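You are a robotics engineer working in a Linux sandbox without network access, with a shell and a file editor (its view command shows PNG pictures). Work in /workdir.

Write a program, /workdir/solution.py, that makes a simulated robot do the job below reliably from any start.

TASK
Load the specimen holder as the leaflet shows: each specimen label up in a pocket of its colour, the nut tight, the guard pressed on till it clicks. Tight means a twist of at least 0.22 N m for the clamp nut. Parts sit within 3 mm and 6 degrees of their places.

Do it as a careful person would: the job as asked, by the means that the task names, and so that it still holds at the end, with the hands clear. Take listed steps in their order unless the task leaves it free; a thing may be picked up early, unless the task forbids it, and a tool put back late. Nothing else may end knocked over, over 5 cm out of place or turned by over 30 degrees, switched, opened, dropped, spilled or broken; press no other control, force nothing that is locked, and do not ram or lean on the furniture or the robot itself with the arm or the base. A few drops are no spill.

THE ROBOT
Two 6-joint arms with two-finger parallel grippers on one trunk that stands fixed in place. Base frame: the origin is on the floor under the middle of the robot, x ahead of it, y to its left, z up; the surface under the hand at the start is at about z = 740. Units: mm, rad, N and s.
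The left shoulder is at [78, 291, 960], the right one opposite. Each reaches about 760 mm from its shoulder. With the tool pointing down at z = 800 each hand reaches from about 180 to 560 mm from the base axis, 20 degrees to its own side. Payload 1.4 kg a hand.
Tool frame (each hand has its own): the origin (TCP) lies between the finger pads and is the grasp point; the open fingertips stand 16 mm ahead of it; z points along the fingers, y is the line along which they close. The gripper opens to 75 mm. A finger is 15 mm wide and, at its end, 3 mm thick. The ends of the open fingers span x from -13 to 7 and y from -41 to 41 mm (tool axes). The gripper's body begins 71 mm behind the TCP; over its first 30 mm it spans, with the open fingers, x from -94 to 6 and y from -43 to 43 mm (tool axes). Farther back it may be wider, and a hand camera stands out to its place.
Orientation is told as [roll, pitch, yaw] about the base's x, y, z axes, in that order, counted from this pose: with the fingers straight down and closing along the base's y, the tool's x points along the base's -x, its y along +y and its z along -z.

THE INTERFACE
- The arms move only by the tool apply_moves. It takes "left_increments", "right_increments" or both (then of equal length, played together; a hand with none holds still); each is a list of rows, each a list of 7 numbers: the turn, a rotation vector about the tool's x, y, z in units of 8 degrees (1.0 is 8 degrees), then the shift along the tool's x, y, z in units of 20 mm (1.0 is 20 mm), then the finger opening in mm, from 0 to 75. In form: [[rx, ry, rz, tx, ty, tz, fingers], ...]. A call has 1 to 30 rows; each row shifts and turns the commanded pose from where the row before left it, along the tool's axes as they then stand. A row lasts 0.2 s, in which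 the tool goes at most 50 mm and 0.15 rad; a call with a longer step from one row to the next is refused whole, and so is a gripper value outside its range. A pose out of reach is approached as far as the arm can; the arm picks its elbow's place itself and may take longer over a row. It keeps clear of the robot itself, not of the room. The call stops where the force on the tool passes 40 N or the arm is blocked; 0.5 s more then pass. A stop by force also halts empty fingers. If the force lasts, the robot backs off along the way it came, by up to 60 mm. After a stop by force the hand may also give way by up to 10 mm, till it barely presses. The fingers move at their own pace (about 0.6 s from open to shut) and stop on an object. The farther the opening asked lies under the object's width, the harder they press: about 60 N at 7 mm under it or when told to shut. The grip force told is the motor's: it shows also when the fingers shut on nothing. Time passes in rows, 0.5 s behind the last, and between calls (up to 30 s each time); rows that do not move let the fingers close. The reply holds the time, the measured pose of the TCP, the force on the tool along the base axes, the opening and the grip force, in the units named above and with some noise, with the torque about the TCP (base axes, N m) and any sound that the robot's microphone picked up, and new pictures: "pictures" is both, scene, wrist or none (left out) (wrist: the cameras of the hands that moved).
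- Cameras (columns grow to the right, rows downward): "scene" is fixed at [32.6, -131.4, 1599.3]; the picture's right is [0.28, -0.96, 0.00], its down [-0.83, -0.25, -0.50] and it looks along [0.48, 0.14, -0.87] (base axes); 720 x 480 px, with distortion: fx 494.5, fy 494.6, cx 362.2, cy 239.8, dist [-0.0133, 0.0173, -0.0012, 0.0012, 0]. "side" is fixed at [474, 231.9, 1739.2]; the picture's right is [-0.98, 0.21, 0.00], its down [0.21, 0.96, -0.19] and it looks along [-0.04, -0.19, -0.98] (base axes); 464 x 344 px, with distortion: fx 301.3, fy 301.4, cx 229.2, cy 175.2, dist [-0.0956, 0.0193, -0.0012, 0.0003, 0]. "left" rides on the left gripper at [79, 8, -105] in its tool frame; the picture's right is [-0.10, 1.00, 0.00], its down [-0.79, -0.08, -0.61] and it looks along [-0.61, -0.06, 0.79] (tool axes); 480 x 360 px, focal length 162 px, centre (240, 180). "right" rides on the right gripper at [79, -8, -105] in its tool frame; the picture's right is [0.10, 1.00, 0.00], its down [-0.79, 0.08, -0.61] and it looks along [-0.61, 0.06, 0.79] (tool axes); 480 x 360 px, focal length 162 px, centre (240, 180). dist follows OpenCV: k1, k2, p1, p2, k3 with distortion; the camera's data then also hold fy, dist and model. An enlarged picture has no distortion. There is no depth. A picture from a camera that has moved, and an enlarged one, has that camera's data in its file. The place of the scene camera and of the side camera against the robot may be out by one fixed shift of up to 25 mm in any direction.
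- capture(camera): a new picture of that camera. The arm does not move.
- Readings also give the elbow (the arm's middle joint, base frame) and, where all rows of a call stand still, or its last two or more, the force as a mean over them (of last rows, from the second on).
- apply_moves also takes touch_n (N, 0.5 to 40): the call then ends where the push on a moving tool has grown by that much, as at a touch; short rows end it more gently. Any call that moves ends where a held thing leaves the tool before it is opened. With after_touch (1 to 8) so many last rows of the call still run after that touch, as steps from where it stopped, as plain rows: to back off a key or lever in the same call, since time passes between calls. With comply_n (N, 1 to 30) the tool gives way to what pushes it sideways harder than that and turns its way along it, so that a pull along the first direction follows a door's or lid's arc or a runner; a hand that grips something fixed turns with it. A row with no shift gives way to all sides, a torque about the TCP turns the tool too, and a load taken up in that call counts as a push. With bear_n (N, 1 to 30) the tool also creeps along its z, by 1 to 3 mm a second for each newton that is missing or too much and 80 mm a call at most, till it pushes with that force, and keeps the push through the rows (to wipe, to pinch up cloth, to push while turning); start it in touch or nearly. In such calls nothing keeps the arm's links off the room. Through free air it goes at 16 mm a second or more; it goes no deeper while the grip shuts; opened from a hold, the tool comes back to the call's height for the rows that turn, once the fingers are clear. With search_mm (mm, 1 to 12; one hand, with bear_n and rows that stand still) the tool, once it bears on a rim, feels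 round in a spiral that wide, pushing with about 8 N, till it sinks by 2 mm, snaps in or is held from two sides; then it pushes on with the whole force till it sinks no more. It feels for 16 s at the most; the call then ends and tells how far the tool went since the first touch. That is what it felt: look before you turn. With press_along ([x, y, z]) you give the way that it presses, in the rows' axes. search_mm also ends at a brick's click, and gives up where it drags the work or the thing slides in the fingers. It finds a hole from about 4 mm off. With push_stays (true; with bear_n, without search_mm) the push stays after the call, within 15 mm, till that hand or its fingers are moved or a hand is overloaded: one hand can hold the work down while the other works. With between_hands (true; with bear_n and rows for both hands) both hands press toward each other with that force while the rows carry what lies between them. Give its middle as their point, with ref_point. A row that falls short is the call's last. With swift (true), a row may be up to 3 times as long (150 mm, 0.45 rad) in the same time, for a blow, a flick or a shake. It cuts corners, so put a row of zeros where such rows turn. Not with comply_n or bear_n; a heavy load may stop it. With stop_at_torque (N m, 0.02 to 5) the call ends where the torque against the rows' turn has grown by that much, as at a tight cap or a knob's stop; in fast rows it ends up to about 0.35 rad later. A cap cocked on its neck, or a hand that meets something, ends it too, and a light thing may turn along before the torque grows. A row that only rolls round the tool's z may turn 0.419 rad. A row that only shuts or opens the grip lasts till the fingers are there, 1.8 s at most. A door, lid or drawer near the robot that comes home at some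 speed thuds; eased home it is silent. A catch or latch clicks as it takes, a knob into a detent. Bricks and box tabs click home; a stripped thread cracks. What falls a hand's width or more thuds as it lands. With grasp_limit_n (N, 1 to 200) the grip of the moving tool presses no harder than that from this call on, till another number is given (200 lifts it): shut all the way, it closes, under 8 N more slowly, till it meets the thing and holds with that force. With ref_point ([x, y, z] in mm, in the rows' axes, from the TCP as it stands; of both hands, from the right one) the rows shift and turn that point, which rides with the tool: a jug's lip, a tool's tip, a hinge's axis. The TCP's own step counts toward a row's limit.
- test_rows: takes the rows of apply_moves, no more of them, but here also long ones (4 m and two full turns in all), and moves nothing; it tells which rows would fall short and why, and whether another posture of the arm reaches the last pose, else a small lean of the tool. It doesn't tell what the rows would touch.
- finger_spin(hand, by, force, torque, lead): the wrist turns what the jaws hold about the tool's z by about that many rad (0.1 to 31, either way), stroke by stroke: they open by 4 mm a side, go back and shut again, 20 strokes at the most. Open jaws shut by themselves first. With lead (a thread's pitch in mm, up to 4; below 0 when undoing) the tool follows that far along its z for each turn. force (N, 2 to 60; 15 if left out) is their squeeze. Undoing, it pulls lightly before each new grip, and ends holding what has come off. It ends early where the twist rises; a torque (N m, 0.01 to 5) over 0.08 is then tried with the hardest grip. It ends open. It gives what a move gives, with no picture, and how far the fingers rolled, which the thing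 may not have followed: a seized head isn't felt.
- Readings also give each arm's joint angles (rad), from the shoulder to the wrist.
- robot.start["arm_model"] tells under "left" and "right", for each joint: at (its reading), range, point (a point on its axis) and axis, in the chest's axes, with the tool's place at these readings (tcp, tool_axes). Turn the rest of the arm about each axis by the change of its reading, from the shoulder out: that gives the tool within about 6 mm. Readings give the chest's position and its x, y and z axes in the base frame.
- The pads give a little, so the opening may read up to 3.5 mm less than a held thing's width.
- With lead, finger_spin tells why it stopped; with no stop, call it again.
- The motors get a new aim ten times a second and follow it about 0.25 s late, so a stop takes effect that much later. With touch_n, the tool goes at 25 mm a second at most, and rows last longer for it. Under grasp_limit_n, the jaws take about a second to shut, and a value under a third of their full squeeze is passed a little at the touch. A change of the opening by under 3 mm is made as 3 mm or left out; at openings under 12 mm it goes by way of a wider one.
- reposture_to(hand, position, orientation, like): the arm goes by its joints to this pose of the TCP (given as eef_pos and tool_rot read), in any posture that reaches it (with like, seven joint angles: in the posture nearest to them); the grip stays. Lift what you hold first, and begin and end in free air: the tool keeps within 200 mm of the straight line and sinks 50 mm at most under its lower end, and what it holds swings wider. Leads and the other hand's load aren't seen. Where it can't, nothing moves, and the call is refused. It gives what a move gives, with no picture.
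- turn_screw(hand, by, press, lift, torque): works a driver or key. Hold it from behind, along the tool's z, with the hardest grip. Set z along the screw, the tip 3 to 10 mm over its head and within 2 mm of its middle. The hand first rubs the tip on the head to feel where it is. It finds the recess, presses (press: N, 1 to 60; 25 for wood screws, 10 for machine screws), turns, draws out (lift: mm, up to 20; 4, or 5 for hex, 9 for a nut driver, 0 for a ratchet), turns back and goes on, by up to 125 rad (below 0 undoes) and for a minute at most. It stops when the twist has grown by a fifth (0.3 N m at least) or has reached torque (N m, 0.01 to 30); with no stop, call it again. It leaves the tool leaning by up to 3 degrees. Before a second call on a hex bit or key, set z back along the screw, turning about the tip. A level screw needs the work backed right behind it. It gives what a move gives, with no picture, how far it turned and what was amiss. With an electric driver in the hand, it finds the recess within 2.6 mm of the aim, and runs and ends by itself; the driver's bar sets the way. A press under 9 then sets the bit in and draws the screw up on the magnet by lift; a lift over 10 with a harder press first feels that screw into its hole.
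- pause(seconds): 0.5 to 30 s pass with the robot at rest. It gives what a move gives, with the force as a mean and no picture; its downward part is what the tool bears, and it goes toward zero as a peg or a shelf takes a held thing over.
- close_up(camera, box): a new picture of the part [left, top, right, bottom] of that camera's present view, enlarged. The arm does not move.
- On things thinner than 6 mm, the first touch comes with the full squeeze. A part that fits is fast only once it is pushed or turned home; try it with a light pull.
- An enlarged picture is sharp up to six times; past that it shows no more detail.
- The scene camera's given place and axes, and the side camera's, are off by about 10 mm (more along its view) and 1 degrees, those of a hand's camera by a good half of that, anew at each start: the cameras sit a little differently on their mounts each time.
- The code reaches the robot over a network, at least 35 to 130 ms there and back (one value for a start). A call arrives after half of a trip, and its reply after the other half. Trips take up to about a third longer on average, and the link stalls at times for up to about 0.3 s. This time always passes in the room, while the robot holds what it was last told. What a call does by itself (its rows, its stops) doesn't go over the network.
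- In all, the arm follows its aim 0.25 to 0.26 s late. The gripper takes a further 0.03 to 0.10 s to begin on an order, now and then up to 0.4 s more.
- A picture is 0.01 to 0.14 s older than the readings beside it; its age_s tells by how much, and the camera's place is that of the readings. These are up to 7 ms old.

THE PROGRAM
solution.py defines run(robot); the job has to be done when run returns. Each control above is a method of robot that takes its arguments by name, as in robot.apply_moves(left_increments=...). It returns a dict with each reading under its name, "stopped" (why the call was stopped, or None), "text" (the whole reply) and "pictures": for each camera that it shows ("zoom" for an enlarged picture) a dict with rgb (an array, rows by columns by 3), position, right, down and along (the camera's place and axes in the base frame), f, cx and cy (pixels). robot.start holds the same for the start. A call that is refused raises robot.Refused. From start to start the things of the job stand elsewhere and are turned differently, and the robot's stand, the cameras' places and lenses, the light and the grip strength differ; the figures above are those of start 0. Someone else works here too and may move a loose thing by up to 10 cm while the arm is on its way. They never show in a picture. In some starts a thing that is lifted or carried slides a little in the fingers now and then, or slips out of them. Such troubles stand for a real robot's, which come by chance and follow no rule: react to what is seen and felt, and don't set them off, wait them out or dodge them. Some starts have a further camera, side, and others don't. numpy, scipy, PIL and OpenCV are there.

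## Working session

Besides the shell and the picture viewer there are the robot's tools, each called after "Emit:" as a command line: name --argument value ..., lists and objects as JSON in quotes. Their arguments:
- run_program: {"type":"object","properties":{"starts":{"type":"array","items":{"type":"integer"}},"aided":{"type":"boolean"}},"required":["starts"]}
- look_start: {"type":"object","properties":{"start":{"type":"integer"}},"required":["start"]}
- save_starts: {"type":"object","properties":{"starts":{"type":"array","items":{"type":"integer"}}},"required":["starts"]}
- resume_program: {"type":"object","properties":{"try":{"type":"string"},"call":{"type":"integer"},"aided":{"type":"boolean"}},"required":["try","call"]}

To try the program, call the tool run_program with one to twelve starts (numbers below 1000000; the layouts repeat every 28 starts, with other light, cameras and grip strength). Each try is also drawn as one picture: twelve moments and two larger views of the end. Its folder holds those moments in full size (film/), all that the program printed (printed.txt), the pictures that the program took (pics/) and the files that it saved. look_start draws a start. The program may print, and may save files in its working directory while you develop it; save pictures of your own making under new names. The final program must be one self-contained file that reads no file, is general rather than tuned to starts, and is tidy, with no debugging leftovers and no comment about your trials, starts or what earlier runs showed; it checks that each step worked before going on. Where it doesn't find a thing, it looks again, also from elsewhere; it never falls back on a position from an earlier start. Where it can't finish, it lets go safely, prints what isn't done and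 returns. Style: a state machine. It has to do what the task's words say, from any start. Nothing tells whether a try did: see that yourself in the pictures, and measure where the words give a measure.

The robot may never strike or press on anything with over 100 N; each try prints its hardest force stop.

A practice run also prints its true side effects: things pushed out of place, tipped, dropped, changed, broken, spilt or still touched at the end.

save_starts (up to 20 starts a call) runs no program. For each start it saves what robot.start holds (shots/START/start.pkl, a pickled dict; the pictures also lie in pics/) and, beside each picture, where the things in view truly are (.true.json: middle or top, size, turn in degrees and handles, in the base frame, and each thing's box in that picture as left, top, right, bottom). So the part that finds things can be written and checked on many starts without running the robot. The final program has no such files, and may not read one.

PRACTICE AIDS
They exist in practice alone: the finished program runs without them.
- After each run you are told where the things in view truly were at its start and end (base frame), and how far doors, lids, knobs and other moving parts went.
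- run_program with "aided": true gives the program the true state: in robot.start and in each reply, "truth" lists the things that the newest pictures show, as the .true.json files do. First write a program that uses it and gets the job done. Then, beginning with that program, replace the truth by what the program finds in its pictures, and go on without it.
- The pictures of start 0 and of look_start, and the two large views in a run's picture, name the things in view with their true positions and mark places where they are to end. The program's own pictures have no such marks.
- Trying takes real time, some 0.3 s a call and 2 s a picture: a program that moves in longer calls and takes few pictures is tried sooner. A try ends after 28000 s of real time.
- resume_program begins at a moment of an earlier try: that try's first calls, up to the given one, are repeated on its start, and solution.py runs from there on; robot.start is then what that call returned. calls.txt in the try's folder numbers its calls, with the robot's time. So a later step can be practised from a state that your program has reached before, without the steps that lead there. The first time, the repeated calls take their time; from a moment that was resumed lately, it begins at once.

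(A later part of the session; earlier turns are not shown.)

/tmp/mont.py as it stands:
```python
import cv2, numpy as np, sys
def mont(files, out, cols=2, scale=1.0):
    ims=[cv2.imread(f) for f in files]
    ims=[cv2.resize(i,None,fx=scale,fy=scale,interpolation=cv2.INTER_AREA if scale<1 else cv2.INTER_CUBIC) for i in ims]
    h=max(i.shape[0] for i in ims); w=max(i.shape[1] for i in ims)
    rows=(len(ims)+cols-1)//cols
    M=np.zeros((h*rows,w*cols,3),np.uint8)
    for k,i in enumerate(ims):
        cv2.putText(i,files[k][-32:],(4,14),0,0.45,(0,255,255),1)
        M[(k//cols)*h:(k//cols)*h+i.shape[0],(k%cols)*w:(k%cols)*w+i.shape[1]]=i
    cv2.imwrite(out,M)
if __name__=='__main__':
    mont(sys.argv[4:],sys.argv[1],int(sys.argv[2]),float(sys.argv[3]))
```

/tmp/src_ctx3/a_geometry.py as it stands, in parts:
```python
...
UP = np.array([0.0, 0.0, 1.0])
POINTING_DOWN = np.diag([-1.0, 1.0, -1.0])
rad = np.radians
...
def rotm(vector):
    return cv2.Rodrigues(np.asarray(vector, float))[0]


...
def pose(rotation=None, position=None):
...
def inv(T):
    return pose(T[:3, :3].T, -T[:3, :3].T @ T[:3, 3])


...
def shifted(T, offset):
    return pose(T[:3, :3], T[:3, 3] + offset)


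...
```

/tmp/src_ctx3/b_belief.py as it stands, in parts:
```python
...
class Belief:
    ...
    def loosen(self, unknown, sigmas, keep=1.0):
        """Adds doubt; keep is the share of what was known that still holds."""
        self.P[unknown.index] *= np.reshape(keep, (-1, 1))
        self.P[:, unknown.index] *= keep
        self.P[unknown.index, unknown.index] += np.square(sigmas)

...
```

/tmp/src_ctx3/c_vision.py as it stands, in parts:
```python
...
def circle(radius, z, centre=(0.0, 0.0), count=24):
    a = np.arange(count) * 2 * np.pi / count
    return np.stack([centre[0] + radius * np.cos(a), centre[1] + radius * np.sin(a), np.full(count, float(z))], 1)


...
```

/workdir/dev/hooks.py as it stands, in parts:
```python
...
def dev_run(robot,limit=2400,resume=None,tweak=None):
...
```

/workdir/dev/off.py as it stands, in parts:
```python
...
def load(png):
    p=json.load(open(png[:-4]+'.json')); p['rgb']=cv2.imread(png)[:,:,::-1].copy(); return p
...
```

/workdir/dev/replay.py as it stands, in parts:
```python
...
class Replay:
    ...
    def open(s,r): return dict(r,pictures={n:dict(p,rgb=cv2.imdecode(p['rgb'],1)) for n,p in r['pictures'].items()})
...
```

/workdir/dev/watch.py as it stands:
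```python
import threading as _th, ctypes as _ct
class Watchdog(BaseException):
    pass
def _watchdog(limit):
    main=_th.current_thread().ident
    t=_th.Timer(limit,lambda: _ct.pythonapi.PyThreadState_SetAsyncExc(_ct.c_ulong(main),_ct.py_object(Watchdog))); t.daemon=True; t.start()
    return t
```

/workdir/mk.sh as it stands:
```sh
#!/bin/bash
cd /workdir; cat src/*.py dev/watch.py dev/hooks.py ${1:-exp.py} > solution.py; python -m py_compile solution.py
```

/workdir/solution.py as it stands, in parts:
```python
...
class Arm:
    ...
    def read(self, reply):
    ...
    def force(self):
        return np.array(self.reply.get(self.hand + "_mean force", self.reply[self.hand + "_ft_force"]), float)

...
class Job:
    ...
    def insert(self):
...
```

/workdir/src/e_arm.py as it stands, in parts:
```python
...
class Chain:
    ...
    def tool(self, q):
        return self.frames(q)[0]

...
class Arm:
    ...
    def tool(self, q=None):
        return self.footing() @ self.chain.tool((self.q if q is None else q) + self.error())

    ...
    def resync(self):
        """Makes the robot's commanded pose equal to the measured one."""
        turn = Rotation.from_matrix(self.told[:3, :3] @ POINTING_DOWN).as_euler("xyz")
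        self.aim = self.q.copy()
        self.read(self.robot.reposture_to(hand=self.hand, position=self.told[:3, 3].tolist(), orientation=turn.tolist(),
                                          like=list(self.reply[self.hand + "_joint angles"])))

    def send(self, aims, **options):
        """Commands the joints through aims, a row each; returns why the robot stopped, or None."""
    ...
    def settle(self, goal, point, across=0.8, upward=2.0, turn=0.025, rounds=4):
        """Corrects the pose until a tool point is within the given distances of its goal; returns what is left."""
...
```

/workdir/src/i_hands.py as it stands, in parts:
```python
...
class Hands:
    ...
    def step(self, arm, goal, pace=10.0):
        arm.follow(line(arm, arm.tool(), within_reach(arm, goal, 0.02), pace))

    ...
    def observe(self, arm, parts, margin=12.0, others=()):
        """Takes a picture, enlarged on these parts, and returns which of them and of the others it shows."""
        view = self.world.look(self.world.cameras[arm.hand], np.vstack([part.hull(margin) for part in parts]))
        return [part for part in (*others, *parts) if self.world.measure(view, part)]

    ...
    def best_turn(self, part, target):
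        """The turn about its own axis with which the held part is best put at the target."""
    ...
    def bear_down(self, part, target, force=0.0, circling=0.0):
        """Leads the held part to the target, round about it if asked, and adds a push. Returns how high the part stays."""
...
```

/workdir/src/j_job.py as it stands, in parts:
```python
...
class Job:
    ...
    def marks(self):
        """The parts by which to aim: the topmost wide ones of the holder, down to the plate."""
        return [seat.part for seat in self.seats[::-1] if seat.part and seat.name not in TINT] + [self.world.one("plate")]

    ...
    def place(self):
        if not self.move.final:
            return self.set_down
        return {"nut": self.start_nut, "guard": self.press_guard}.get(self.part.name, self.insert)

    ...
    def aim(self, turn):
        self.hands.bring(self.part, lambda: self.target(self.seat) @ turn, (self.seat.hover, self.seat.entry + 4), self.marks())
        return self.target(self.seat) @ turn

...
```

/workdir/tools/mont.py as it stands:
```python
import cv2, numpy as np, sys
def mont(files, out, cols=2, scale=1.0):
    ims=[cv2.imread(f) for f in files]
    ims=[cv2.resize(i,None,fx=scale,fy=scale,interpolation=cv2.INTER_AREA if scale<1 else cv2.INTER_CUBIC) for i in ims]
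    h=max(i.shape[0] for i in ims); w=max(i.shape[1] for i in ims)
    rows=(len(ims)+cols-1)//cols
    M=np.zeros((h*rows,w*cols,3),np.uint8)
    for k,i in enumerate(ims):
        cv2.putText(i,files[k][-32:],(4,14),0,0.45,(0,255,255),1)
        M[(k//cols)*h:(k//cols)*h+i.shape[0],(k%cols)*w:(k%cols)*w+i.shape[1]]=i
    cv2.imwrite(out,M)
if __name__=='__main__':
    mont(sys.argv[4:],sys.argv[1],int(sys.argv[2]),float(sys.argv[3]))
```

```bash
cd /workdir && cat > /tmp/t1.py <<'E'
import sys,io,os,contextlib
sys.path.insert(0,'/workdir/dev'); from replay import Replay
import numpy as np
run='019_start1'
g={}; f=f'/workdir/runs/{run}/solution.py'; exec(compile(open(f).read(),f,'exec'),g); g['_D']['save']=False; A=g['Arm']; old=A.follow; out=[]
def follow(self,path):
    old(self,path)
    out.append(f"{self.robot.n} n{len(path)} q {np.round(self.q,2).tolist()} side {self.side.astype(int)} aim-q {((self.aim-self.q)*1000).round().astype(int)} err {((self.q-path[-1])*1000).round().astype(int)} F {self.force()}")
A.follow=follow; os.makedirs('/tmp/rp',exist_ok=True); os.chdir('/tmp/rp')
with contextlib.redirect_stdout(io.StringIO()): g['run'](Replay(run))
for l in out:
    n=int(l.split()[0])
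    if 262<n<300 or 355<n<384: print(l)
print(g['_D']['job'].world.arms['left'].chain.limits.round(2).tolist())
E
python /tmp/t1.py
```

```text
266 n41 q [-0.37, 0.66, 1.51, 0.96, 1.72, 1.71] side [-1 -1 -1  1 -1  1] aim-q [ -7 -26  -7   5 -14  10] err [  3  -8 -11  12  -2   2] F [-0.6 -0.8 -2.2]
268 n1 q [-0.38, 0.68, 1.51, 0.96, 1.72, 1.71] side [-1  1 -1  1 -1 -1] aim-q [ -8  21  -7   6 -13 -14] err [ 2  7  0 -1 -1  1] F [-5.  -2.4  0.1]
275 n41 q [-0.37, 0.66, 1.51, 0.96, 1.72, 1.7] side [-1 -1 -1  1 -1  1] aim-q [ -4 -30  -2   9 -14  18] err [  0  -5 -16   8  -1  -6] F [-0.8 -0.7 -2.9]
277 n1 q [-0.37, 0.68, 1.51, 0.97, 1.72, 1.72] side [-1  1 -1  1 -1  1] aim-q [ -8  24  -3   7 -16   8] err [4 2 1 7 1 7] F [-5.6 -2.7  0.3]
284 n41 q [-0.37, 0.67, 1.5, 0.96, 1.72, 1.71] side [-1 -1 -1  1 -1  1] aim-q [ -6 -34   6   2 -15  14] err [  2   0 -23  14   0  -2] F [ 1.4 -0.  -2.7]
286 n1 q [-0.38, 0.68, 1.5, 0.98, 1.72, 1.71] side [-1  1 -1  1 -1  1] aim-q [ -3  20   6   3 -15   9] err [-3  2  0 10  0  5] F [-4.9 -2.4  0.4]
287 n1 q [-0.38, 0.68, 1.5, 0.97, 1.72, 1.71] side [ 1  1 -1 -1  1  1] aim-q [  3  20   5 -24  14   9] err [1 0 0 2 1 0] F [-3.2 -0.9  0.9]
294 n41 q [-0.37, 0.67, 1.5, 0.96, 1.72, 1.71] side [-1 -1 -1  1 -1  1] aim-q [ -7 -36   7   0 -14   7] err [  3   2 -24  16  -1   5] F [ 1.2 -0.1 -2.9]
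296 n1 q [-0.37, 0.68, 1.5, 0.98, 1.72, 1.71] side [-1  1 -1  1 -1 -1] aim-q [-11  26   9  -1 -15 -16] err [ 4 -5 -2 15  1  1] F [-4.7 -2.4  0.4]
297 n1 q [-0.38, 0.68, 1.5, 0.98, 1.73, 1.7] side [-1  1 -1 -1  1 -1] aim-q [ -3  23   9 -27  18  -9] err [-8  1  0  6 -3 -7] F [-4.  -2.3  1.3]
298 n1 q [-0.38, 0.69, 1.5, 0.98, 1.73, 1.71] side [ 1  1 -1 -1  1  1] aim-q [  0  18  10 -30  10  12] err [-1  5  0  8  8 -2] F [-6.3 -2.2  0.5]
299 n1 q [-0.37, 0.69, 1.5, 0.98, 1.73, 1.71] side [ 1 -1 -1 -1 -1  1] aim-q [  2 -35  12 -33 -19  11] err [-3  1 -2  9  5  0] F [ 0.6  0.6 -2.1]
356 n1 q [-0.37, 0.7, 1.49, 1.0, 1.72, 1.72] side [-1  1 -1 -1 -1 -1] aim-q [-19  19  31 -48 -20 -22] err [ 4  1 -1 27  0  4] F [-4.2 -2.3  1.2]
357 n1 q [-0.38, 0.7, 1.49, 1.0, 1.72, 1.72] side [-1  1 -1 -1 -1 -1] aim-q [-18  19  31 -49 -21 -24] err [ 2  0  0 26  3  5] F [-5.4 -2.9  0.8]
364 n41 q [-0.36, 0.68, 1.49, 0.97, 1.73, 1.72] side [-1 -1 -1  1 -1  1] aim-q [-17 -36  31 -25 -22   1] err [ 11   2 -47  39   6  11] F [-0.1 -0.4 -2.5]
366 n1 q [-0.37, 0.7, 1.49, 1.01, 1.73, 1.72] side [-1  1 -1  1 -1 -1] aim-q [-19  22  31 -18 -21 -22] err [ 9 -1  0 31 -1  6] F [-4.7 -2.3  0.6]
367 n1 q [-0.37, 0.71, 1.48, 1.0, 1.72, 1.72] side [-1  1 -1 -1 -1 -1] aim-q [-20  13  38 -46 -20 -24] err [ 8  9 -7 25 -1  5] F [-6.4 -2.8  0.5]
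368 n1 q [-0.37, 0.71, 1.48, 1.0, 1.72, 1.72] side [-1 -1 -1 -1 -1 -1] aim-q [-18 -38  39 -43 -20 -27] err [ 4  1 -2 21  0  7] F [ 2.2  0.3 -2.2]
369 n1 q [-0.37, 0.71, 1.48, 1.0, 1.72, 1.72] side [-1 -1 -1 -1 -1 -1] aim-q [-20 -37  40 -44 -20 -26] err [ 3 -1 -1 21  0  6] F [ 1.2 -0.1 -2.5]
376 n41 q [-0.36, 0.68, 1.48, 0.97, 1.73, 1.72] side [-1 -1 -1  1 -1  1] aim-q [-18 -36  40 -33 -23  -1] err [ 11   2 -56  47   7  12] F [ 0.3 -0.6 -2.7]
378 n1 q [-0.36, 0.71, 1.48, 1.02, 1.73, 1.72] side [-1  1 -1  1 -1 -1] aim-q [-20  18  43 -25 -23 -23] err [11  3 -2 38 -1  7] F [-5.4 -2.6  0.9]
379 n1 q [-0.37, 0.71, 1.48, 1.02, 1.73, 1.72] side [-1  1 -1 -1 -1 -1] aim-q [-20  16  43 -51 -22 -25] err [ 8  2  0 30 -1  6] F [-5.8 -2.5  0.5]
380 n1 q [-0.37, 0.71, 1.48, 1.01, 1.72, 1.72] side [-1  1 -1 -1 -1 -1] aim-q [-19  16  43 -52 -21 -26] err [ 5  1 -1 31 -1  6] F [-4.8 -2.5  0.6]
381 n1 q [-0.37, 0.71, 1.48, 1.01, 1.72, 1.72] side [-1  1 -1 -1 -1 -1] aim-q [-19  15  44 -52 -21 -25] err [ 3  0  0 29  0  4] F [-3.5 -2.1  0.7]
[[-2.58, 3.02], [-1.54, 2.06], [0.03, 3.05], [-1.54, 1.54], [0.03, 3.11], [-2.06, 2.06]]
```

```bash
cd /workdir && python - <<'E'
import pickle,re
L=pickle.load(open('/workdir/runs/019_start1/rec.pkl','rb'))
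for i in range(172,197):
    n,k,r=L[i]
    t=r['text']
    lines=[l for l in t.split('\n') if not l.startswith(('left_','right_','chest'))]
    print(i+186,n,len(k.get('left_increments',[])),[x for x in k if x!='left_increments'],' | '.join(lines)[:260])
print(L[186][2]['text'])
E
```

```text
358 apply_moves 1 [] t: 790.3 | left joints allow a turn about the tool's z of: [3.84, -0.349]
359 apply_moves 30 ['stop_at_torque'] t: 797.4 | left joints allow a turn about the tool's z of: [1.222, -2.967]
360 apply_moves 13 ['stop_at_torque'] t: 800.6 | left joints allow a turn about the tool's z of: [0.175, -3.84]
361 apply_moves 2 [] t: 801.7 | left joints allow a turn about the tool's z of: [0.349, -3.84]
362 apply_moves 1 [] t: 802.8 | left joints allow a turn about the tool's z of: [0.349, -3.84]
363 apply_moves 30 [] t: 809.5 | left joints allow a turn about the tool's z of: [2.967, -1.222]
364 apply_moves 14 [] t: 812.9 | left joints allow a turn about the tool's z of: [3.84, -0.175]
365 close_up 0 ['camera', 'box'] 3.67 times; it has an f, cx and cy of its own
366 apply_moves 7 [] t: 815.3 | left joints allow a turn about the tool's z of: [3.84, -0.175]
367 apply_moves 7 [] t: 817.4 | left joints allow a turn about the tool's z of: [3.84, -0.175]
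368 apply_moves 7 [] t: 819.4 | left joints allow a turn about the tool's z of: [3.84, -0.175]
369 apply_moves 7 [] t: 821.5 | left joints allow a turn about the tool's z of: [3.84, -0.175]
370 apply_moves 1 [] t: 823.0 | left joints allow a turn about the tool's z of: [3.84, -0.175]
371 apply_moves 30 ['stop_at_torque'] t: 831.3 | left joints allow a turn about the tool's z of: [1.222, -2.967]
372 apply_moves 13 ['stop_at_torque'] t: 836.2 | left joints allow a turn about the tool's z of: [0.175, -3.84]
373 apply_moves 2 [] t: 837.3 | left joints allow a turn about the tool's z of: [0.349, -3.84]
374 apply_moves 1 [] t: 838.4 | left joints allow a turn about the tool's z of: [0.349, -3.84]
375 apply_moves 30 [] t: 845.1 | left joints allow a turn about the tool's z of: [2.967, -1.222]
376 apply_moves 14 [] t: 848.5 | left joints allow a turn about the tool's z of: [3.84, -0.175]
377 close_up 0 ['camera', 'box'] 3.78 times; it has an f, cx and cy of its own
378 apply_moves 7 [] t: 851.0 | left joints allow a turn about the tool's z of: [3.84, -0.175]
379 apply_moves 7 [] t: 853.0 | left joints allow a turn about the tool's z of: [3.84, -0.175]
380 apply_moves 7 [] t: 855.1 | left joints allow a turn about the tool's z of: [3.84, -0.175]
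381 apply_moves 7 [] t: 857.1 | left joints allow a turn about the tool's z of: [3.84, -0.175]
382 apply_moves 1 [] t: 858.7 | left joints allow a turn about the tool's z of: [3.84, -0.175]
t: 836.2
left_eef_pos: [457.9, 441.6, 820.7]
left_tool_rot: [0.037, -0.201, -1.37]
left_ft_force: [-2.9, -3.0, -0.1]
left_mean force: [-3.46, -2.48, -0.11]
left_wrist_torque: [0.1, 0.04, 0.39]
left_opening: 41.0
left_grip_force: 49.1
left_joint angles: [-0.319, 0.665, 0.0, 1.559, 0.904, 1.368, -1.686]
left_elbow: [233.9, 358.0, 1168.0]
right_eef_pos: [258.1, -292.7, 998.2]
right_tool_rot: [0.057, -0.047, 0.0]
right_ft_force: [0.3, -0.4, -1.2]
right_mean force: [-0.09, -0.1, -0.1]
right_wrist_torque: [0.04, -0.02, -0.01]
right_opening: 74.9
right_grip_force: 0.0
right_joint angles: [-0.009, -0.155, 0.0, 1.89, 1.36, 1.513, -0.009]
right_elbow: [38.9, -299.8, 1221.0]
left joints allow a turn about the tool's z of: [0.175, -3.84]
chest position: [0.1, -0.1, 960.0]
chest axes: [[1.0, 0.0, 0.0], [0.0, 1.0, 0.0], [0.0, 0.0, 1.0]]
```

```bash
cd /workdir && cat > /tmp/t2.py <<'E'
import pickle,numpy as np
exec(open('/workdir/src/a_geometry.py').read())
from scipy.linalg import expm
np.set_printoptions(precision=1,suppress=True)
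L=pickle.load(open('/workdir/runs/019_start1/rec.pkl','rb'))
def told(r): return pose(Rotation.from_euler("xyz", r["left_tool_rot"]).as_matrix() @ POINTING_DOWN, r["left_eef_pos"])
def mine(r): return pose(rotm(r[:3]*rad(8)),r[3:6]*20)
def turnfirst(r): return pose(rotm(r[:3]*rad(8)))@pose(None,r[3:6]*20)
def screw(r):
    w=r[:3]*rad(8); M=np.zeros((4,4)); M[:3,:3]=[[0,-w[2],w[1]],[w[2],0,-w[0]],[-w[1],w[0],0]]; M[:3,3]=r[3:6]*20; return expm(M)
H={'mine':mine,'r2':lambda r:mine(r.round(2)),'r3':lambda r:mine(r.round(3)),'turnfirst':turnfirst,'screw':screw}
i0=237-186
T={k:told(L[i0][2]) for k in H}
for i in range(i0+1,197):
    n,k,r=L[i]
    if n=='reposture_to' or r.get('stopped'):
        T={h:told(r) for h in H}; print(i+186,'sync'); continue
    if n!='apply_moves' or 'left_increments' not in k: continue
    for row in k['left_increments']:
        for h in H: T[h]=T[h]@H[h](np.array(row))
    if len(k['left_increments'])==14 or i+186 in (250,257): print(i+186,*[f"{h} {(T[h]-told(r))[:3,3]}" for h in H])
E
python /tmp/t2.py
```

```text
250 mine [-4.9 -2.6 -7.3] r2 [-4.1 -2.3 -7.2] r3 [-4.9 -2.7 -7.2] turnfirst [-23.9   7.7  -0.1] screw [-14.4   2.4  -3.7]
257 mine [ 0.8 -6.3 -6.8] r2 [ 1.  -5.6 -6.9] r3 [ 0.8 -6.3 -6.7] turnfirst [-16.6  15.7   0.6] screw [-7.8  4.6 -3.1]
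266 mine [ 4.3  2.2 12.9] r2 [ 2.2  2.7 13.3] r3 [ 4.2  2.2 13. ] turnfirst [-17.3  22.8  24.2] screw [-6.4 12.4 18.5]
275 mine [ 2.9  0.5 13.1] r2 [-0.8  0.3 14.8] r3 [ 2.8  0.5 13.2] turnfirst [-23.2  19.6  28.1] screw [-10.1   9.9  20.6]
284 mine [ 2.1  0.8 12.9] r2 [-2.4 -0.5 14.9] r3 [ 2.   0.8 12.9] turnfirst [-29.1  18.8  32.2] screw [-13.4   9.7  22.6]
294 mine [ 2.1  1.7 13.6] r2 [-3.1  0.6 16.7] r3 [ 2.1  1.7 13.7] turnfirst [-34.3  19.3  37. ] screw [-16.   10.4  25.4]
306 mine [-0.2  1.8 10.8] r2 [-5.9 -0.3 13.9] r3 [-0.2  1.9 10.8] turnfirst [-40.3  20.2  38.4] screw [-20.1  10.9  24.6]
318 mine [ 1.6  3.  10.8] r2 [-4.7 -0.5 14.6] r3 [ 1.6  3.1 10.8] turnfirst [-42.9  21.   42.3] screw [-20.5  11.9  26.6]
328 mine [0.1 2.8 9.7] r2 [-7.2 -2.2 14. ] r3 [0.2 3.  9.6] turnfirst [-50.6  18.4  45.7] screw [-25.1  10.5  27.8]
340 mine [-0.3  3.3  8.9] r2 [-8.9 -3.  13.4] r3 [-0.2  3.4  8.8] turnfirst [-57.9  16.7  50. ] screw [-29.    9.9  29.5]
352 mine [-1.7  2.5  6.6] r2 [-11.4  -6.1  11.8] r3 [-1.5  2.5  6.5] turnfirst [-65.7  14.1  52.8] screw [-33.6   8.2  29.8]
364 mine [-0.6  3.7  8. ] r2 [-12.5  -7.4  13.4] r3 [-0.4  3.6  7.8] turnfirst [-72.1  12.9  59.8] screw [-36.2   8.2  34. ]
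376 mine [-1.9  3.4  5.7] r2 [-14.4  -9.7  10.5] r3 [-1.6  3.3  5.6] turnfirst [-78.2  12.1  61.5] screw [-39.9   7.6  33.7]
```

```bash
cd /workdir && cat > exp.py <<'E'
def brief(r): return ' | '.join(l for l in r['text'].split('\n') if not l.startswith(('left_','right_','chest','left joints')))
def tweak(job):
    job.world.belief.loosen(job.part.place,[.01,.01,.01,2,2,2])
    s=job.seat; s.place,s.hover,s.entry=(0,0,52),36,16
    def trial():
        nut,arm,hands=job.part,job.arm,job.hands
        turn=hands.best_turn(nut,job.target(s))
        target=job.aim(turn)
        for off in ((0,0),(2,0),(-2,0),(0,2.5),(0,-2.5),(-2.5,2.5),(2.5,-2.5)):
            goal=shifted(target,[*off,19])@inv(nut.place.value)
            arm.settle(goal,nut.place.value[:3,3],upward=2.0)
            print('Xbefore',off,(nut.pose()-target)[:3,3])
            down=(arm.chain.tool(arm.aim)[:3,:3].T@-UP).tolist()
            t0=job.world.robot.t
            arm.send([arm.aim]*2,bear_n=4.0,search_mm=4.0,press_along=down)
            print('Xafter',(nut.pose()-target)[:3,3],arm.force(),arm.opening,round(job.world.robot.t-t0,1),brief(arm.reply))
            arm.resync()
            hands.step(arm,shifted(arm.tool(),(22-(nut.pose()-target)[2,3])*UP),6.0)
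            hands.observe(arm,[job.marks()[0],nut])
        return None
    job.state=trial
def run(robot): dev_run(robot,resume='/workdir/runs/017_start1/ck0186.pkl',tweak=tweak)
E
./mk.sh
```

```text
(no output)
```

Emit:
resume_program --try "017_start1" --call 186

```text
start 1: the program ran to its end; ended at 556 s after 55 calls; force stops 0; side effects: sh nut is still touched; picture: runs/020_start1/film.png
truly, at the start (base frame, mm): loading plate middle [460.0, 435.0, 753.0], turned -91.0 degrees; holder disc middle [471.0, 747.0, 774.0], turned 125.0 degrees; black specimen middle [413.0, 226.0, 752.0], turned 28.0 degrees; green specimen middle [596.0, 399.0, 752.0], turned 168.0 degrees; red specimen middle [540.0, 286.0, 752.0], turned 108.0 degrees; black specimen middle [266.0, 380.0, 752.0], turned -161.0 degrees; green specimen middle [398.0, 98.0, 752.0], turned -92.0 degrees; red specimen middle [268.0, 259.0, 752.0], turned 60.0 degrees; pressure plate middle [268.0, 573.0, 749.0], turned 59.0 degrees; clamp nut middle [340.0, 132.0, 747.0], turned 93.0 degrees; thread guard middle [510.0, 563.0, 750.0], turned -37.0 degrees; red plug middle [260.0, 47.0, 747.0], turned 90.0 degrees; black plug middle [364.0, 27.0, 747.0], turned 90.0 degrees; yellow plug middle [312.0, -73.0, 747.0], turned 90.0 degrees; blue plug middle [416.0, -3.0, 747.0], turned 90.0 degrees; rectifier middle [575.0, -35.0, 791.0], turned -90.0 degrees
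truly, at the end (base frame, mm): loading plate middle [460.0, 435.0, 753.0], turned -91.0 degrees; holder disc middle [460.0, 435.0, 791.0], turned 89.0 degrees; black specimen middle [460.0, 486.0, 772.0], turned 95.0 degrees; green specimen middle [416.0, 461.0, 772.0], turned -142.0 degrees; red specimen middle [417.0, 411.0, 772.0], turned 158.0 degrees; black specimen middle [460.0, 385.0, 772.0], turned 148.0 degrees; green specimen middle [502.0, 410.0, 772.0], turned -73.0 degrees; pressure plate middle [460.0, 435.0, 793.0], turned 28.0 degrees; clamp nut middle [468.0, 432.0, 839.0], turned 147.0 degrees; thread guard middle [510.0, 563.0, 750.0], turned -37.0 degrees; leaflet middle [751.0, 511.0, 873.0], turned -92.0 degrees; yellow plug middle [312.0, -73.0, 747.0], turned 90.0 degrees; hull cell middle [555.0, -240.0, 811.0], turned -90.0 degrees; ammeter middle [550.0, -420.0, 804.0], turned -90.0 degrees; blue plug middle [416.0, -3.0, 747.0], turned 90.0 degrees; black plug middle [364.0, 27.0, 747.0], turned 90.0 degrees
Xafter [1.1 0.2 0.3] [-1.2 -0.2  4.5] 41.0 12.1 t: 380.9 | the left tool went since the first touch: [1.9, 0.5, -14.4] | stopped in row 2 (left hand): it sank and bears again, or is held from two sides; the commanded pose is now the measured one
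Xbefore (2, 0) [ 2.1 -0.1 21.3]
Xafter [ 4.6  0.2 13.3] [-1.4 -0.3  5.1] 41.0 18.2 t: 410.6 | the left tool went since the first touch: [0.5, 0.2, 0.0]
Xbefore (-2, 0) [-1.7  0.4 19.9]
Xafter [-2.1  1.3 13.7] [-1.  -0.5  5.1] 41.0 18.2 t: 440.0 | the left tool went since the first touch: [0.6, 0.3, -0.1]
Xbefore (0, 2.5) [ 0.9  3.1 17.2]
Xafter [ 6.9  7.8 12.3] [-1.3 -0.6  5. ] 41.0 18.1 t: 469.2 | the left tool went since the first touch: [0.1, 0.4, 0.1]
Xbefore (0, -2.5) [ 0.1 -2.5 20.7]
Xafter [ 0.4 -3.8 11.9] [-1.4 -0.4  4.9] 41.0 18.2 t: 498.6 | the left tool went since the first touch: [0.1, 0.3, -0.1]
Xbefore (-2.5, 2.5) [-3.1  2.1 22. ]
Xafter [-0.2  1.9 12.4] [-1.1 -0.2  4.9] 41.0 18.4 t: 524.1 | the left tool went since the first touch: [0.8, -0.7, -0.1]
Xbefore (2.5, -2.5) [ 4.1 -1.9 19.8]
Xafter [12.1 -1.7 12.4] [-1.4 -0.5  4.9] 41.0 18.2 t: 553.5 | the left tool went since the first touch: [1.1, -2.1, 0.0]
Not done: nut, guard
calls 241 t 556 cpu 3
```

```bash
cd /workdir && cut -c1-200 runs/020_start1/log.txt; python tools/mont.py /tmp/m.png 2 0.9 runs/020_start1/o191.jpg $(ls runs/020_start1/o*.jpg | tail -1)
```

```text
  [188] plate: sup 1.00 n 89 chi 1 moved [ 0.8 -0.4 -0.2]
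  [188] disc: sup 0.92 n 74 chi 0 moved [-0.1 -0.1  0. ]
  [188] pressure plate: sup 0.93 n 88 chi 0 moved [-0.1 -0.1 -0. ]
  [188] nut(held): sup 0.94 n 68 chi 1 moved [ 1.6  0.5 -0.6]
  [190] plate: sup 1.00 n 81 chi 1 moved [ 0.4 -0.1 -0.1]
  [190] disc: sup 0.96 n 68 chi 0 moved [-0.1 -0.1  0. ]
  [190] pressure plate: sup 0.87 n 76 chi 0 moved [-0.  -0.1 -0. ]
  [190] nut(held): sup 0.94 n 68 chi 0 moved [ 0.1  0.  -0.1]
  [191] settle [-0.3  1.6  0.2] 0.4deg -> [-0.2  0.2 -0.6] 0.3deg in 1
  [191] settle [-0.2  0.2  0.4] 0.3deg
Xbefore (0, 0) [-0.2  0.2 19.4]
  [192] stopped: stopped in row 2 (left hand): it sank and bears again, or is held from two sides; the commanded pose is now the measured one
Xafter [1.1 0.2 0.3] [-1.2 -0.2  4.5] 41.0 12.1 t: 380.9 | the left tool went since the first touch: [1.9, 0.5, -14.4] | stopped in row 2 (left hand): it sank and bears again, or is held from two side
  [195] pressure plate: sup 0.90 n 77 chi 1 moved [0.5 0.3 0.7]
  [195] nut(held): sup 0.94 n 68 chi 0 moved [ 0.  0. -0.]
  [199] settle [-0.8  0.4  1.6] 1.0deg -> [ 0.1 -0.1  2.3] 1.3deg in 4
Xbefore (2, 0) [ 2.1 -0.1 21.3]
Xafter [ 4.6  0.2 13.3] [-1.4 -0.3  5.1] 41.0 18.2 t: 410.6 | the left tool went since the first touch: [0.5, 0.2, 0.0]
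  [203] pressure plate: sup 0.95 n 79 chi 2 moved [ 0.3 -0.3  0.2]
  [203] nut(held): sup 0.94 n 68 chi 0 moved [ 0.  0. -0.]
  [207] settle [7.1 0.6 2. ] 2.1deg -> [0.3 0.4 0.9] 3.0deg in 4
Xbefore (-2, 0) [-1.7  0.4 19.9]
Xafter [-2.1  1.3 13.7] [-1.  -0.5  5.1] 41.0 18.2 t: 440.0 | the left tool went since the first touch: [0.6, 0.3, -0.1]
  [211] pressure plate: sup 0.88 n 69 chi 1 moved [-0.5  0.3 -0. ]
  [211] nut(held): sup 0.93 n 68 chi 0 moved [-0.  0.  0.]
  [215] settle [-2.7 -1.7  0.8] 3.7deg -> [ 0.9  0.6 -1.8] 3.0deg in 4
Xbefore (0, 2.5) [ 0.9  3.1 17.2]
Xafter [ 6.9  7.8 12.3] [-1.3 -0.6  5. ] 41.0 18.1 t: 469.2 | the left tool went since the first touch: [0.1, 0.4, 0.1]
  [219] pressure plate: sup 0.94 n 90 chi 7 moved [0.  1.5 0.3]
  [219] nut(held): sup 0.96 n 68 chi 0 moved [ 0.  0. -0.]
  [223] settle [8.  9.1 2.6] 1.9deg -> [0.1 0.  1.7] 3.2deg in 4
Xbefore (0, -2.5) [ 0.1 -2.5 20.7]
Xafter [ 0.4 -3.8 11.9] [-1.4 -0.4  4.9] 41.0 18.2 t: 498.6 | the left tool went since the first touch: [0.1, 0.3, -0.1]
  [227] pressure plate: sup 0.85 n 67 chi 1 moved [ 0.1 -0.6  0. ]
  [227] nut(held): sup 0.94 n 68 chi 0 moved [-0.  0.  0.]
  [229] settle [ 0.7 -6.7 -0.1] 3.2deg -> [-0.6 -0.4  3. ] 2.8deg in 2
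Xbefore (-2.5, 2.5) [-3.1  2.1 22. ]
Xafter [-0.2  1.9 12.4] [-1.1 -0.2  4.9] 41.0 18.4 t: 524.1 | the left tool went since the first touch: [0.8, -0.7, -0.1]
  [233] pressure plate: sup 0.83 n 75 chi 1 moved [ 0.5 -0.6  0.1]
  [233] nut(held): sup 0.94 n 68 chi 0 moved [0. 0. 0.]
  [237] settle [-4.6  5.   2.5] 3.2deg -> [1.6 0.6 0.8] 0.5deg in 4
Xbefore (2.5, -2.5) [ 4.1 -1.9 19.8]
Xafter [12.1 -1.7 12.4] [-1.4 -0.5  4.9] 41.0 18.2 t: 553.5 | the left tool went since the first touch: [1.1, -2.1, 0.0]
  [241] pressure plate: sup 0.91 n 90 chi 0 moved [ 0.4  0.1 -0. ]
  [241] nut(held): sup 0.94 n 68 chi 0 moved [ 0.  0. -0.]
Not done: nut, guard[ WARN:0@0.010] global loadsave.cpp:275 findDecoder imread_('runs/020_start1/o191.jpg'): can't open/read file: check file path/integrity
Traceback (most recent call last):
  File "/workdir/tools/mont.py", line 13, in <module>
    mont(sys.argv[4:],sys.argv[1],int(sys.argv[2]),float(sys.argv[3]))
    ~~~~^^^^^^^^^^^^^^^^^^^^^^^^^^^^^^^^^^^^^^^^^^^^^^^^^^^^^^^^^^^^^^
  File "/workdir/tools/mont.py", line 4, in mont
    ims=[cv2.resize(i,None,fx=scale,fy=scale,interpolation=cv2.INTER_AREA if scale<1 else cv2.INTER_CUBIC) for i in ims]
         ~~~~~~~~~~^^^^^^^^^^^^^^^^^^^^^^^^^^^^^^^^^^^^^^^^^^^^^^^^^^^^^^^^^^^^^^^^^^^^^^^^^^^^^^^^^^^^^^^
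cv2.error: OpenCV(4.12.0) /io/opencv/modules/imgproc/src/resize.cpp:4208: error: (-215:Assertion failed) !ssize.empty() in function 'resize'
```

View /tmp/m.png

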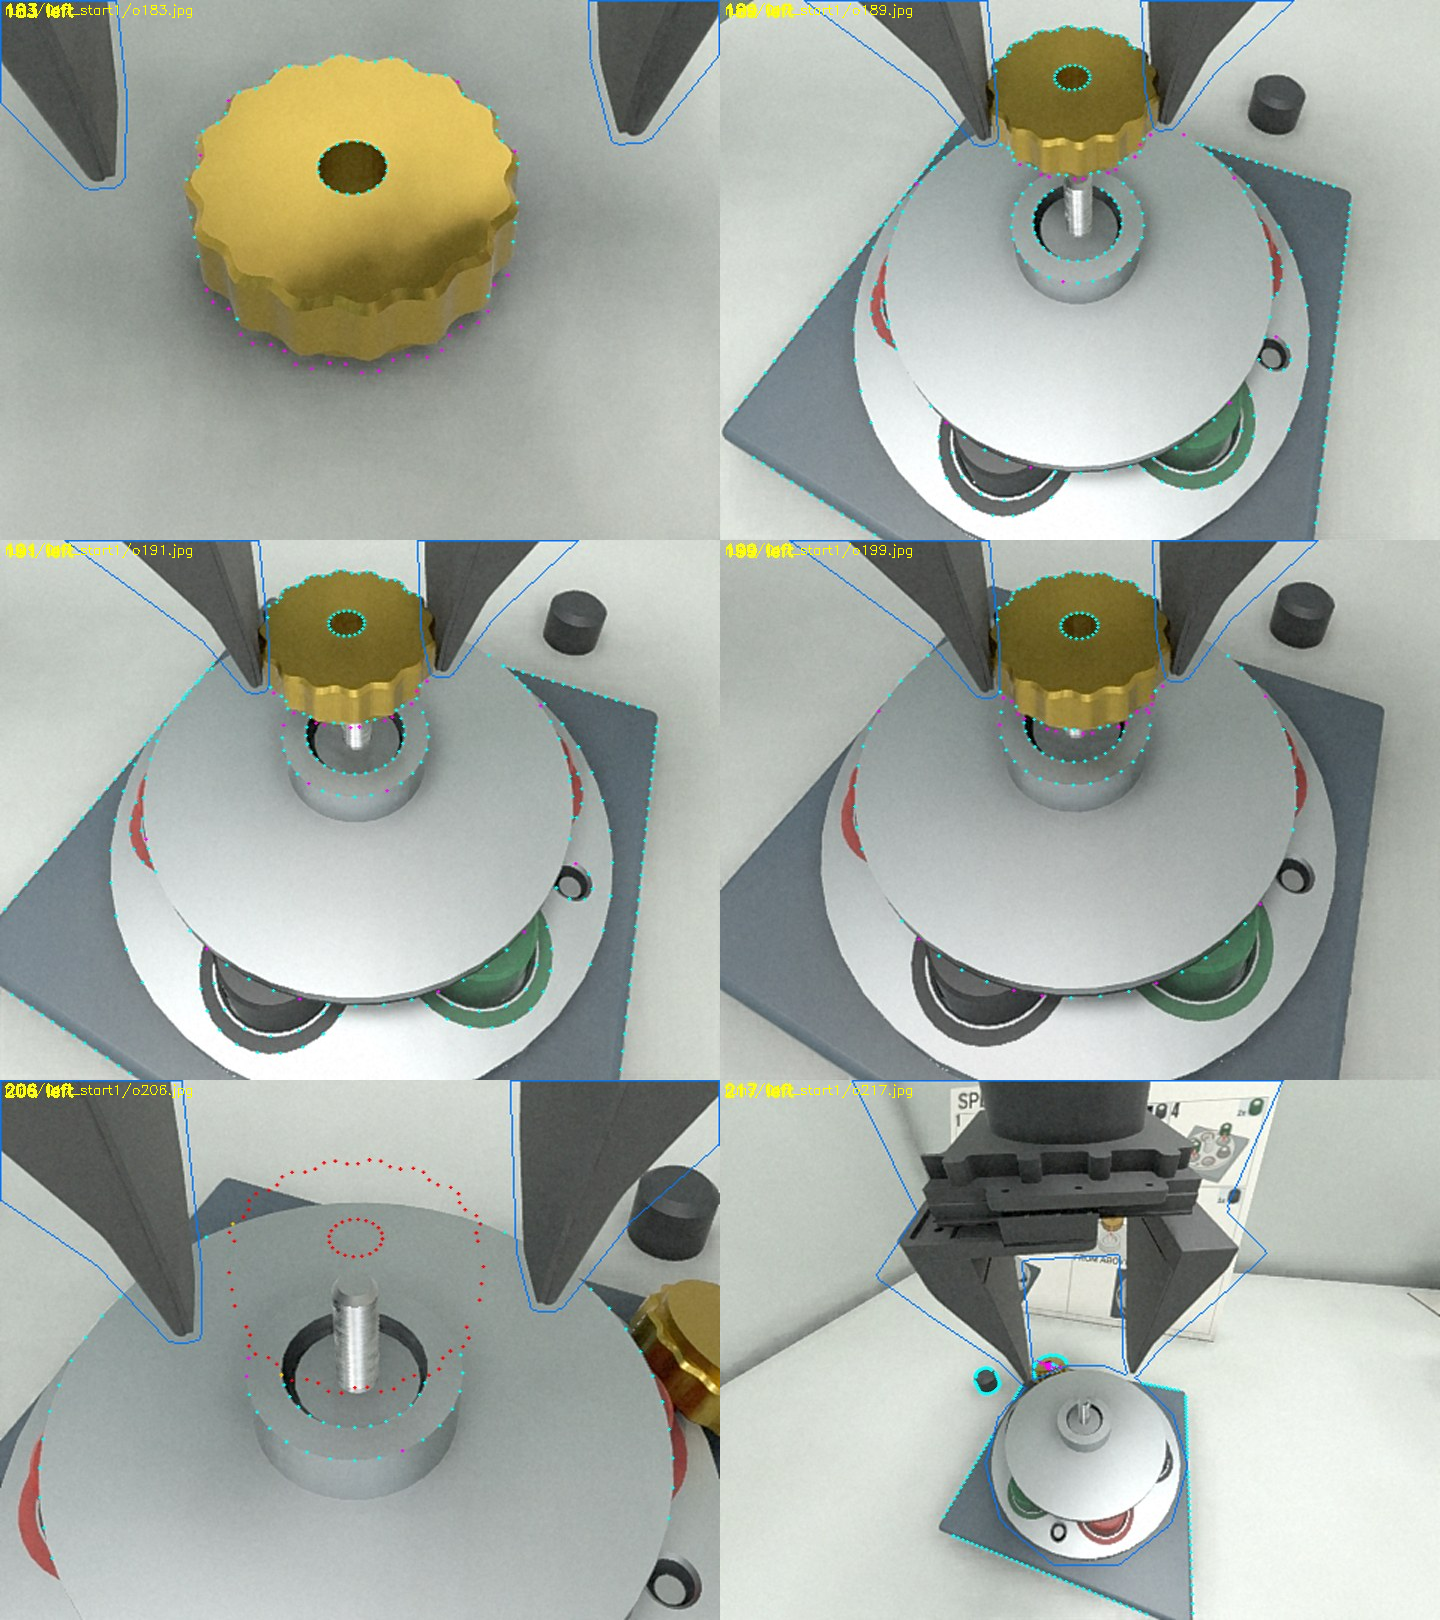

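```bash
cd /workdir && cat > dev/joints.py <<'E'
# python dev/joints.py RUN lo hi : joint tracking of each follow()/resync
import sys,io,os,contextlib
sys.path.insert(0,'/workdir/dev'); from replay import Replay
import numpy as np
run=sys.argv[1]; lo,hi=int(sys.argv[2]),int(sys.argv[3])
g={}; f=f'/workdir/runs/{run}/solution.py'; exec(compile(open(f).read(),f,'exec'),g); g['_D']['save']=False; A=g['Arm']; old=A.follow; olds=A.resync; out=[]
def follow(self,path):
    q0=self.q.copy(); old(self,path)
    out.append(f"{self.robot.n} n{len(path)} dq {((path[-1]-q0)*1000).round().astype(int)} side {self.side.astype(int)} aim-q {((self.aim-self.q)*1000).round().astype(int)} err {((self.q-path[-1])*1000).round().astype(int)} F {self.force()}")
def resync(self):
    q0=self.q.copy(); olds(self); out.append(f"{self.robot.n} resync moved {((self.q-q0)*1000).round().astype(int)} F {self.force()}")
A.follow=follow; A.resync=resync; os.makedirs('/tmp/rp',exist_ok=True); os.chdir('/tmp/rp')
with contextlib.redirect_stdout(io.StringIO()): g['run'](Replay(run))
for l in out:
    if lo<=int(l.split()[0])<=hi: print(l)
E
python dev/joints.py 020_start1 186 241
```

```text
187 n18 dq [-882   94 -662  563    9   29] side [-1  1 -1  1  1  1] aim-q [ -5  13 -22  20   8   8] err [ 0  4  1 -3  6  4] F [-6.5 -2.3 -2. ]
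189 n3 dq [  1  13  39 -49  -5   0] side [ 1  1  1 -1 -1  1] aim-q [  0  19   2  -9 -18   7] err [ 3 -4  7 -8 -1  1] F [0.2 1.  0.5]
191 n1 dq [ 0  0  0  0 -8  0] side [ 1  1  1 -1 -1  1] aim-q [  1  17   2 -10 -20   8] err [0 2 0 1 1 0] F [-1.9 -0.7 -0. ]
193 resync moved [-1 -1  0  0  0  0] F [-0.3 -0.3  1.1]
194 n5 dq [  0 -29 -42  72   0   0] side [ 1 -1 -1  1 -1  1] aim-q [  2 -45 -15  13   0   0] err [-1  5 -8  6  0  0] F [ 0.3 -0.2 -4.7]
196 n1 dq [ 0  0  0  0  0 10] side [ 1 -1 -1  1 -1  1] aim-q [  2 -44 -13  13   1  15] err [ 0  0 -2  0 -1 -5] F [ 0.4  0.2 -4.1]
197 n1 dq [0 0 0 0 0 4] side [ 1 -1 -1  1 -1  1] aim-q [  1 -43 -13  11   1  15] err [ 1 -1  0  2  0 -2] F [ 0.4  0.3 -4. ]
198 n1 dq [0 0 0 0 0 2] side [ 1 -1 -1  1 -1  1] aim-q [  1 -43 -12  11   1  16] err [ 0  0 -1  0  0 -2] F [ 0.8  0.5 -3.9]
199 n1 dq [0 4 0 0 0 2] side [ 1  1 -1  1 -1  1] aim-q [ -1  15 -13  13  -1   7] err [ 2 -1  1 -2  2  7] F [-5.  -1.8 -1.1]
201 resync moved [-1 -1 -1  1  0  1] F [-0.4 -0.9  1.5]
202 n3 dq [  0 -10 -18  29   0   0] side [ 1 -1 -1  1 -1  1] aim-q [  0 -48 -12  13   1  -2] err [ 1  6 -8  5 -1  0] F [-0.2  0.2 -4.3]
204 n1 dq [  0   5   0  23   5 -20] side [ 1  1 -1  1  1 -1] aim-q [  1  14 -13  21  14 -11] err [-1 -2  1 -4 -2  0] F [-2.5 -0.8 -0.9]
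205 n1 dq [ 0  7  0  0  4 -6] side [ 1  1 -1  1  1 -1] aim-q [  2  19 -12  21  16 -10] err [-1 -5 -1  0 -3 -1] F [-1.1 -0.5 -0.4]
206 n1 dq [0 5 0 0 4 0] side [ 1  1 -1  1  1 -1] aim-q [  1  20 -13  18  14 -11] err [ 1 -4  0  3  0  1] F [-4.  -1.4 -0.8]
207 n1 dq [ 0  0  0  0  0 -6] side [ 1  1 -1  1  1 -1] aim-q [  3  19 -12  17  15  -8] err [-2  0  0  0 -1 -3] F [-3.9 -1.2 -0.8]
209 resync moved [-1 -1 -1  1  0 -1] F [-0.2 -1.3  2.5]
210 n3 dq [  0 -10 -17  27   0   0] side [ 1 -1 -1  1  1 -1] aim-q [  3 -47 -14  14   2   0] err [-2  7 -3  4 -2  0] F [-0.4 -0.3 -4.2]
212 n1 dq [  0   0   0 -12   5   9] side [ 1 -1 -1 -1  1  1] aim-q [  3 -46 -13 -14  16  18] err [ 0 -1 -1 -2 -2 -4] F [ 2.4  1.2 -3.6]
213 n1 dq [0 4 0 0 4 6] side [ 1  1 -1 -1  1  1] aim-q [  2  14 -15 -10  17  14] err [ 2  0  1 -4 -3  1] F [-2.9 -1.2 -0.6]
214 n1 dq [ 0  5  0  0  0 -8] side [ 1  1 -1 -1  1 -1] aim-q [  2  19 -14 -10  15  -9] err [ 0 -4 -1  0  3 -1] F [-4.2 -1.6 -0.4]
215 n1 dq [0 5 0 0 0 5] side [ 1  1 -1 -1  1  1] aim-q [  2  15 -14 -10  14  16] err [-1  1  0  0  1 -1] F [-2.5 -0.6 -0.3]
217 resync moved [ 2 -1 -2  4  2  1] F [ 0.1 -0.5  2.3]
218 n3 dq [  0 -10 -18  29   0   0] side [ 1 -1 -1  1  1  1] aim-q [ -1 -45 -14  17   0  -1] err [-1  2 -3 -1 -2 -1] F [ 2.   0.3 -4.2]
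220 n1 dq [  0   5   0  36 -32   0] side [ 1  1 -1  1 -1  1] aim-q [ -1  17 -15  25 -15  -3] err [ 0 -1  1 -8 -1  2] F [-1.6 -0.6 -0.6]
221 n1 dq [ 0  4  0  7 -3  0] side [ 1  1 -1  1 -1  1] aim-q [ -1  19 -15  17 -18  -3] err [ 1 -4  0  2  3  0] F [-4.7 -1.5 -1. ]
222 n1 dq [ 0  0  0  0 -3  0] side [ 1  1 -1  1 -1  1] aim-q [ -2  19 -15  17 -19  -3] err [0 0 0 0 3 0] F [-5.  -1.9 -1.1]
223 n1 dq [0 0 0 0 0 4] side [ 1  1 -1  1 -1  1] aim-q [ -2  19 -15  17 -19  11] err [0 0 0 0 0 3] F [-3.4 -1.3 -0.6]
225 resync moved [ 1 -3 -1  2 -1 -2] F [-0.3 -1.   1. ]
226 n3 dq [  0 -11 -19  30   0   0] side [ 1 -1 -1  1 -1  1] aim-q [ -3 -47 -20  16   1   0] err [2 6 3 3 0 2] F [ 0.5 -0.2 -4.8]
228 n1 dq [  0  -6   0   0  30 -17] side [ 1 -1 -1  1  1 -1] aim-q [ -2 -44 -15  12  19 -13] err [-1  1 -5  3 -5  1] F [ 1.7  0.6 -4. ]
229 n1 dq [ 0  3  0  0  9 -6] side [ 1  1 -1  1  1 -1] aim-q [  0  14 -14   9  17  -7] err [-1  1 -1  3 -2 -5] F [-6.3 -2.8 -1.8]
231 resync moved [-1 -2 -1  0  3  0] F [ 0.5 -1.6  1.6]
232 n3 dq [  0 -11 -18  29   0   0] side [ 1 -1 -1  1  1 -1] aim-q [  3 -42 -22  13  -2  -1] err [-2 -1  4  4 -1  0] F [ 0.1 -0.  -4.6]
234 n1 dq [  0   5   0 -13 -34   0] side [ 1  1 -1 -1 -1 -1] aim-q [  3  17 -21 -21 -15   0] err [ 1 -2 -1  3 -1 -1] F [-6.2 -2.4 -1.1]
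235 n1 dq [ -8   0   0   0 -20   0] side [-1  1 -1 -1 -1 -1] aim-q [ -8  16 -20 -18 -20   0] err [ 3  1 -1 -2  4  0] F [-5.7 -2.3 -1.2]
236 n1 dq [-5  5  0  0  0  0] side [-1  1 -1 -1 -1 -1] aim-q [ -9  16 -17 -19 -18   0] err [ 1 -1 -3  1 -2  0] F [-6.2 -2.6 -0.9]
237 n1 dq [0 5 0 0 5 0] side [-1  1 -1 -1  1 -1] aim-q [ -6  20 -16 -17  14   0] err [-2 -4 -1 -2  0 -1] F [-3.8 -2.1 -0.5]
239 resync moved [-1 -3  0  1  2  0] F [ 0.5 -0.6  0.9]
240 n3 dq [  0 -11 -17  28   0   0] side [-1 -1 -1  1  1 -1] aim-q [  1 -40 -22   7  -1   1] err [ 0 -1  2  8 -1 -1] F [-0.1 -0.1 -4.7]
```

```bash
cd /workdir && cat > exp.py <<'E'
def brief(r): return ' | '.join(l for l in r['text'].split('\n') if not l.startswith(('left_','right_','chest','left joints','t:')))[:110]
def tweak(job):
    job.world.belief.loosen(job.part.place,[.01,.01,.01,2,2,2])
    s=job.seat; s.place,s.hover,s.entry=(0,0,52),36,16
    def trial():
        nut,arm,hands=job.part,job.arm,job.hands
        turn=hands.best_turn(nut,job.target(s))
        target=job.aim(turn)
        offs=[(0,0)]+[tuple(p[:2]) for p in circle(1.5,0,count=6)]+[tuple(p[:2]) for p in circle(2.8,0,count=8)]
        for off in offs:
            goal=shifted(target,[*off,20])@inv(nut.place.value)
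            hands.step(arm,goal,6.0)
            arm.settle(goal,nut.place.value[:3,3],upward=2.0)
            a=(nut.pose()-target)[:3,3]
            left=hands.bear_down(nut,shifted(target,[*off,9.5]))
            b=(nut.pose()-target)[:3,3]
            msg=f"{np.round(off,1)} above {a} down {b} {'IN' if left<2.5 else 'rim'} F {arm.force()}"
            if left>=2.5:
                down=(arm.chain.tool(arm.aim)[:3,:3].T@-UP).tolist()
                arm.send([arm.aim]*2,bear_n=8.0,search_mm=4.0,press_along=down)
                msg+=f" search -> {(nut.pose()-target)[:3,3]} {brief(arm.reply)}"
                arm.resync()
            print('  X',msg)
            hands.step(arm,shifted(arm.tool(),(22-(nut.pose()-target)[2,3])*UP),6.0)
        hands.observe(arm,[job.marks()[0],nut])
        return None
    job.state=trial
def run(robot): dev_run(robot,resume='/workdir/runs/017_start1/ck0186.pkl',tweak=tweak)
E
./mk.sh
```

```text
(no output)
```

Emit:
resume_program --try "017_start1" --call 186

```text
start 1: the program ran to its end; ended at 709 s after 101 calls; force stops 0; side effects: sh nut is still touched; picture: runs/021_start1/film.png
truly, at the start (base frame, mm): loading plate middle [460.0, 435.0, 753.0], turned -91.0 degrees; holder disc middle [471.0, 747.0, 774.0], turned 125.0 degrees; black specimen middle [413.0, 226.0, 752.0], turned 28.0 degrees; green specimen middle [596.0, 399.0, 752.0], turned 168.0 degrees; red specimen middle [540.0, 286.0, 752.0], turned 108.0 degrees; black specimen middle [266.0, 380.0, 752.0], turned -161.0 degrees; green specimen middle [398.0, 98.0, 752.0], turned -92.0 degrees; red specimen middle [268.0, 259.0, 752.0], turned 60.0 degrees; pressure plate middle [268.0, 573.0, 749.0], turned 59.0 degrees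; clamp nut middle [340.0, 132.0, 747.0], turned 93.0 degrees; thread guard middle [510.0, 563.0, 750.0], turned -37.0 degrees; red plug middle [260.0, 47.0, 747.0], turned 90.0 degrees; black plug middle [364.0, 27.0, 747.0], turned 90.0 degrees; yellow plug middle [312.0, -73.0, 747.0], turned 90.0 degrees; blue plug middle [416.0, -3.0, 747.0], turned 90.0 degrees; rectifier middle [575.0, -35.0, 791.0], turned -90.0 degrees
truly, at the end (base frame, mm): loading plate middle [460.0, 435.0, 753.0], turned -91.0 degrees; holder disc middle [460.0, 435.0, 791.0], turned 89.0 degrees; black specimen middle [460.0, 486.0, 772.0], turned 95.0 degrees; green specimen middle [417.0, 461.0, 772.0], turned -142.0 degrees; red specimen middle [416.0, 411.0, 772.0], turned 158.0 degrees; black specimen middle [459.0, 385.0, 772.0], turned 148.0 degrees; green specimen middle [502.0, 410.0, 772.0], turned -73.0 degrees; pressure plate middle [459.0, 435.0, 793.0], turned 28.0 degrees; clamp nut middle [460.0, 432.0, 838.0], turned 139.0 degrees; thread guard middle [510.0, 563.0, 750.0], turned -37.0 degrees; leaflet middle [751.0, 511.0, 873.0], turned -92.0 degrees; yellow plug middle [312.0, -73.0, 747.0], turned 90.0 degrees; hull cell middle [555.0, -240.0, 811.0], turned -90.0 degrees; ammeter middle [550.0, -420.0, 804.0], turned -90.0 degrees; blue plug middle [416.0, -3.0, 747.0], turned 90.0 degrees; black plug middle [364.0, 27.0, 747.0], turned 90.0 degrees
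Not done: nut, guard
calls 287 t 709 cpu 3
```

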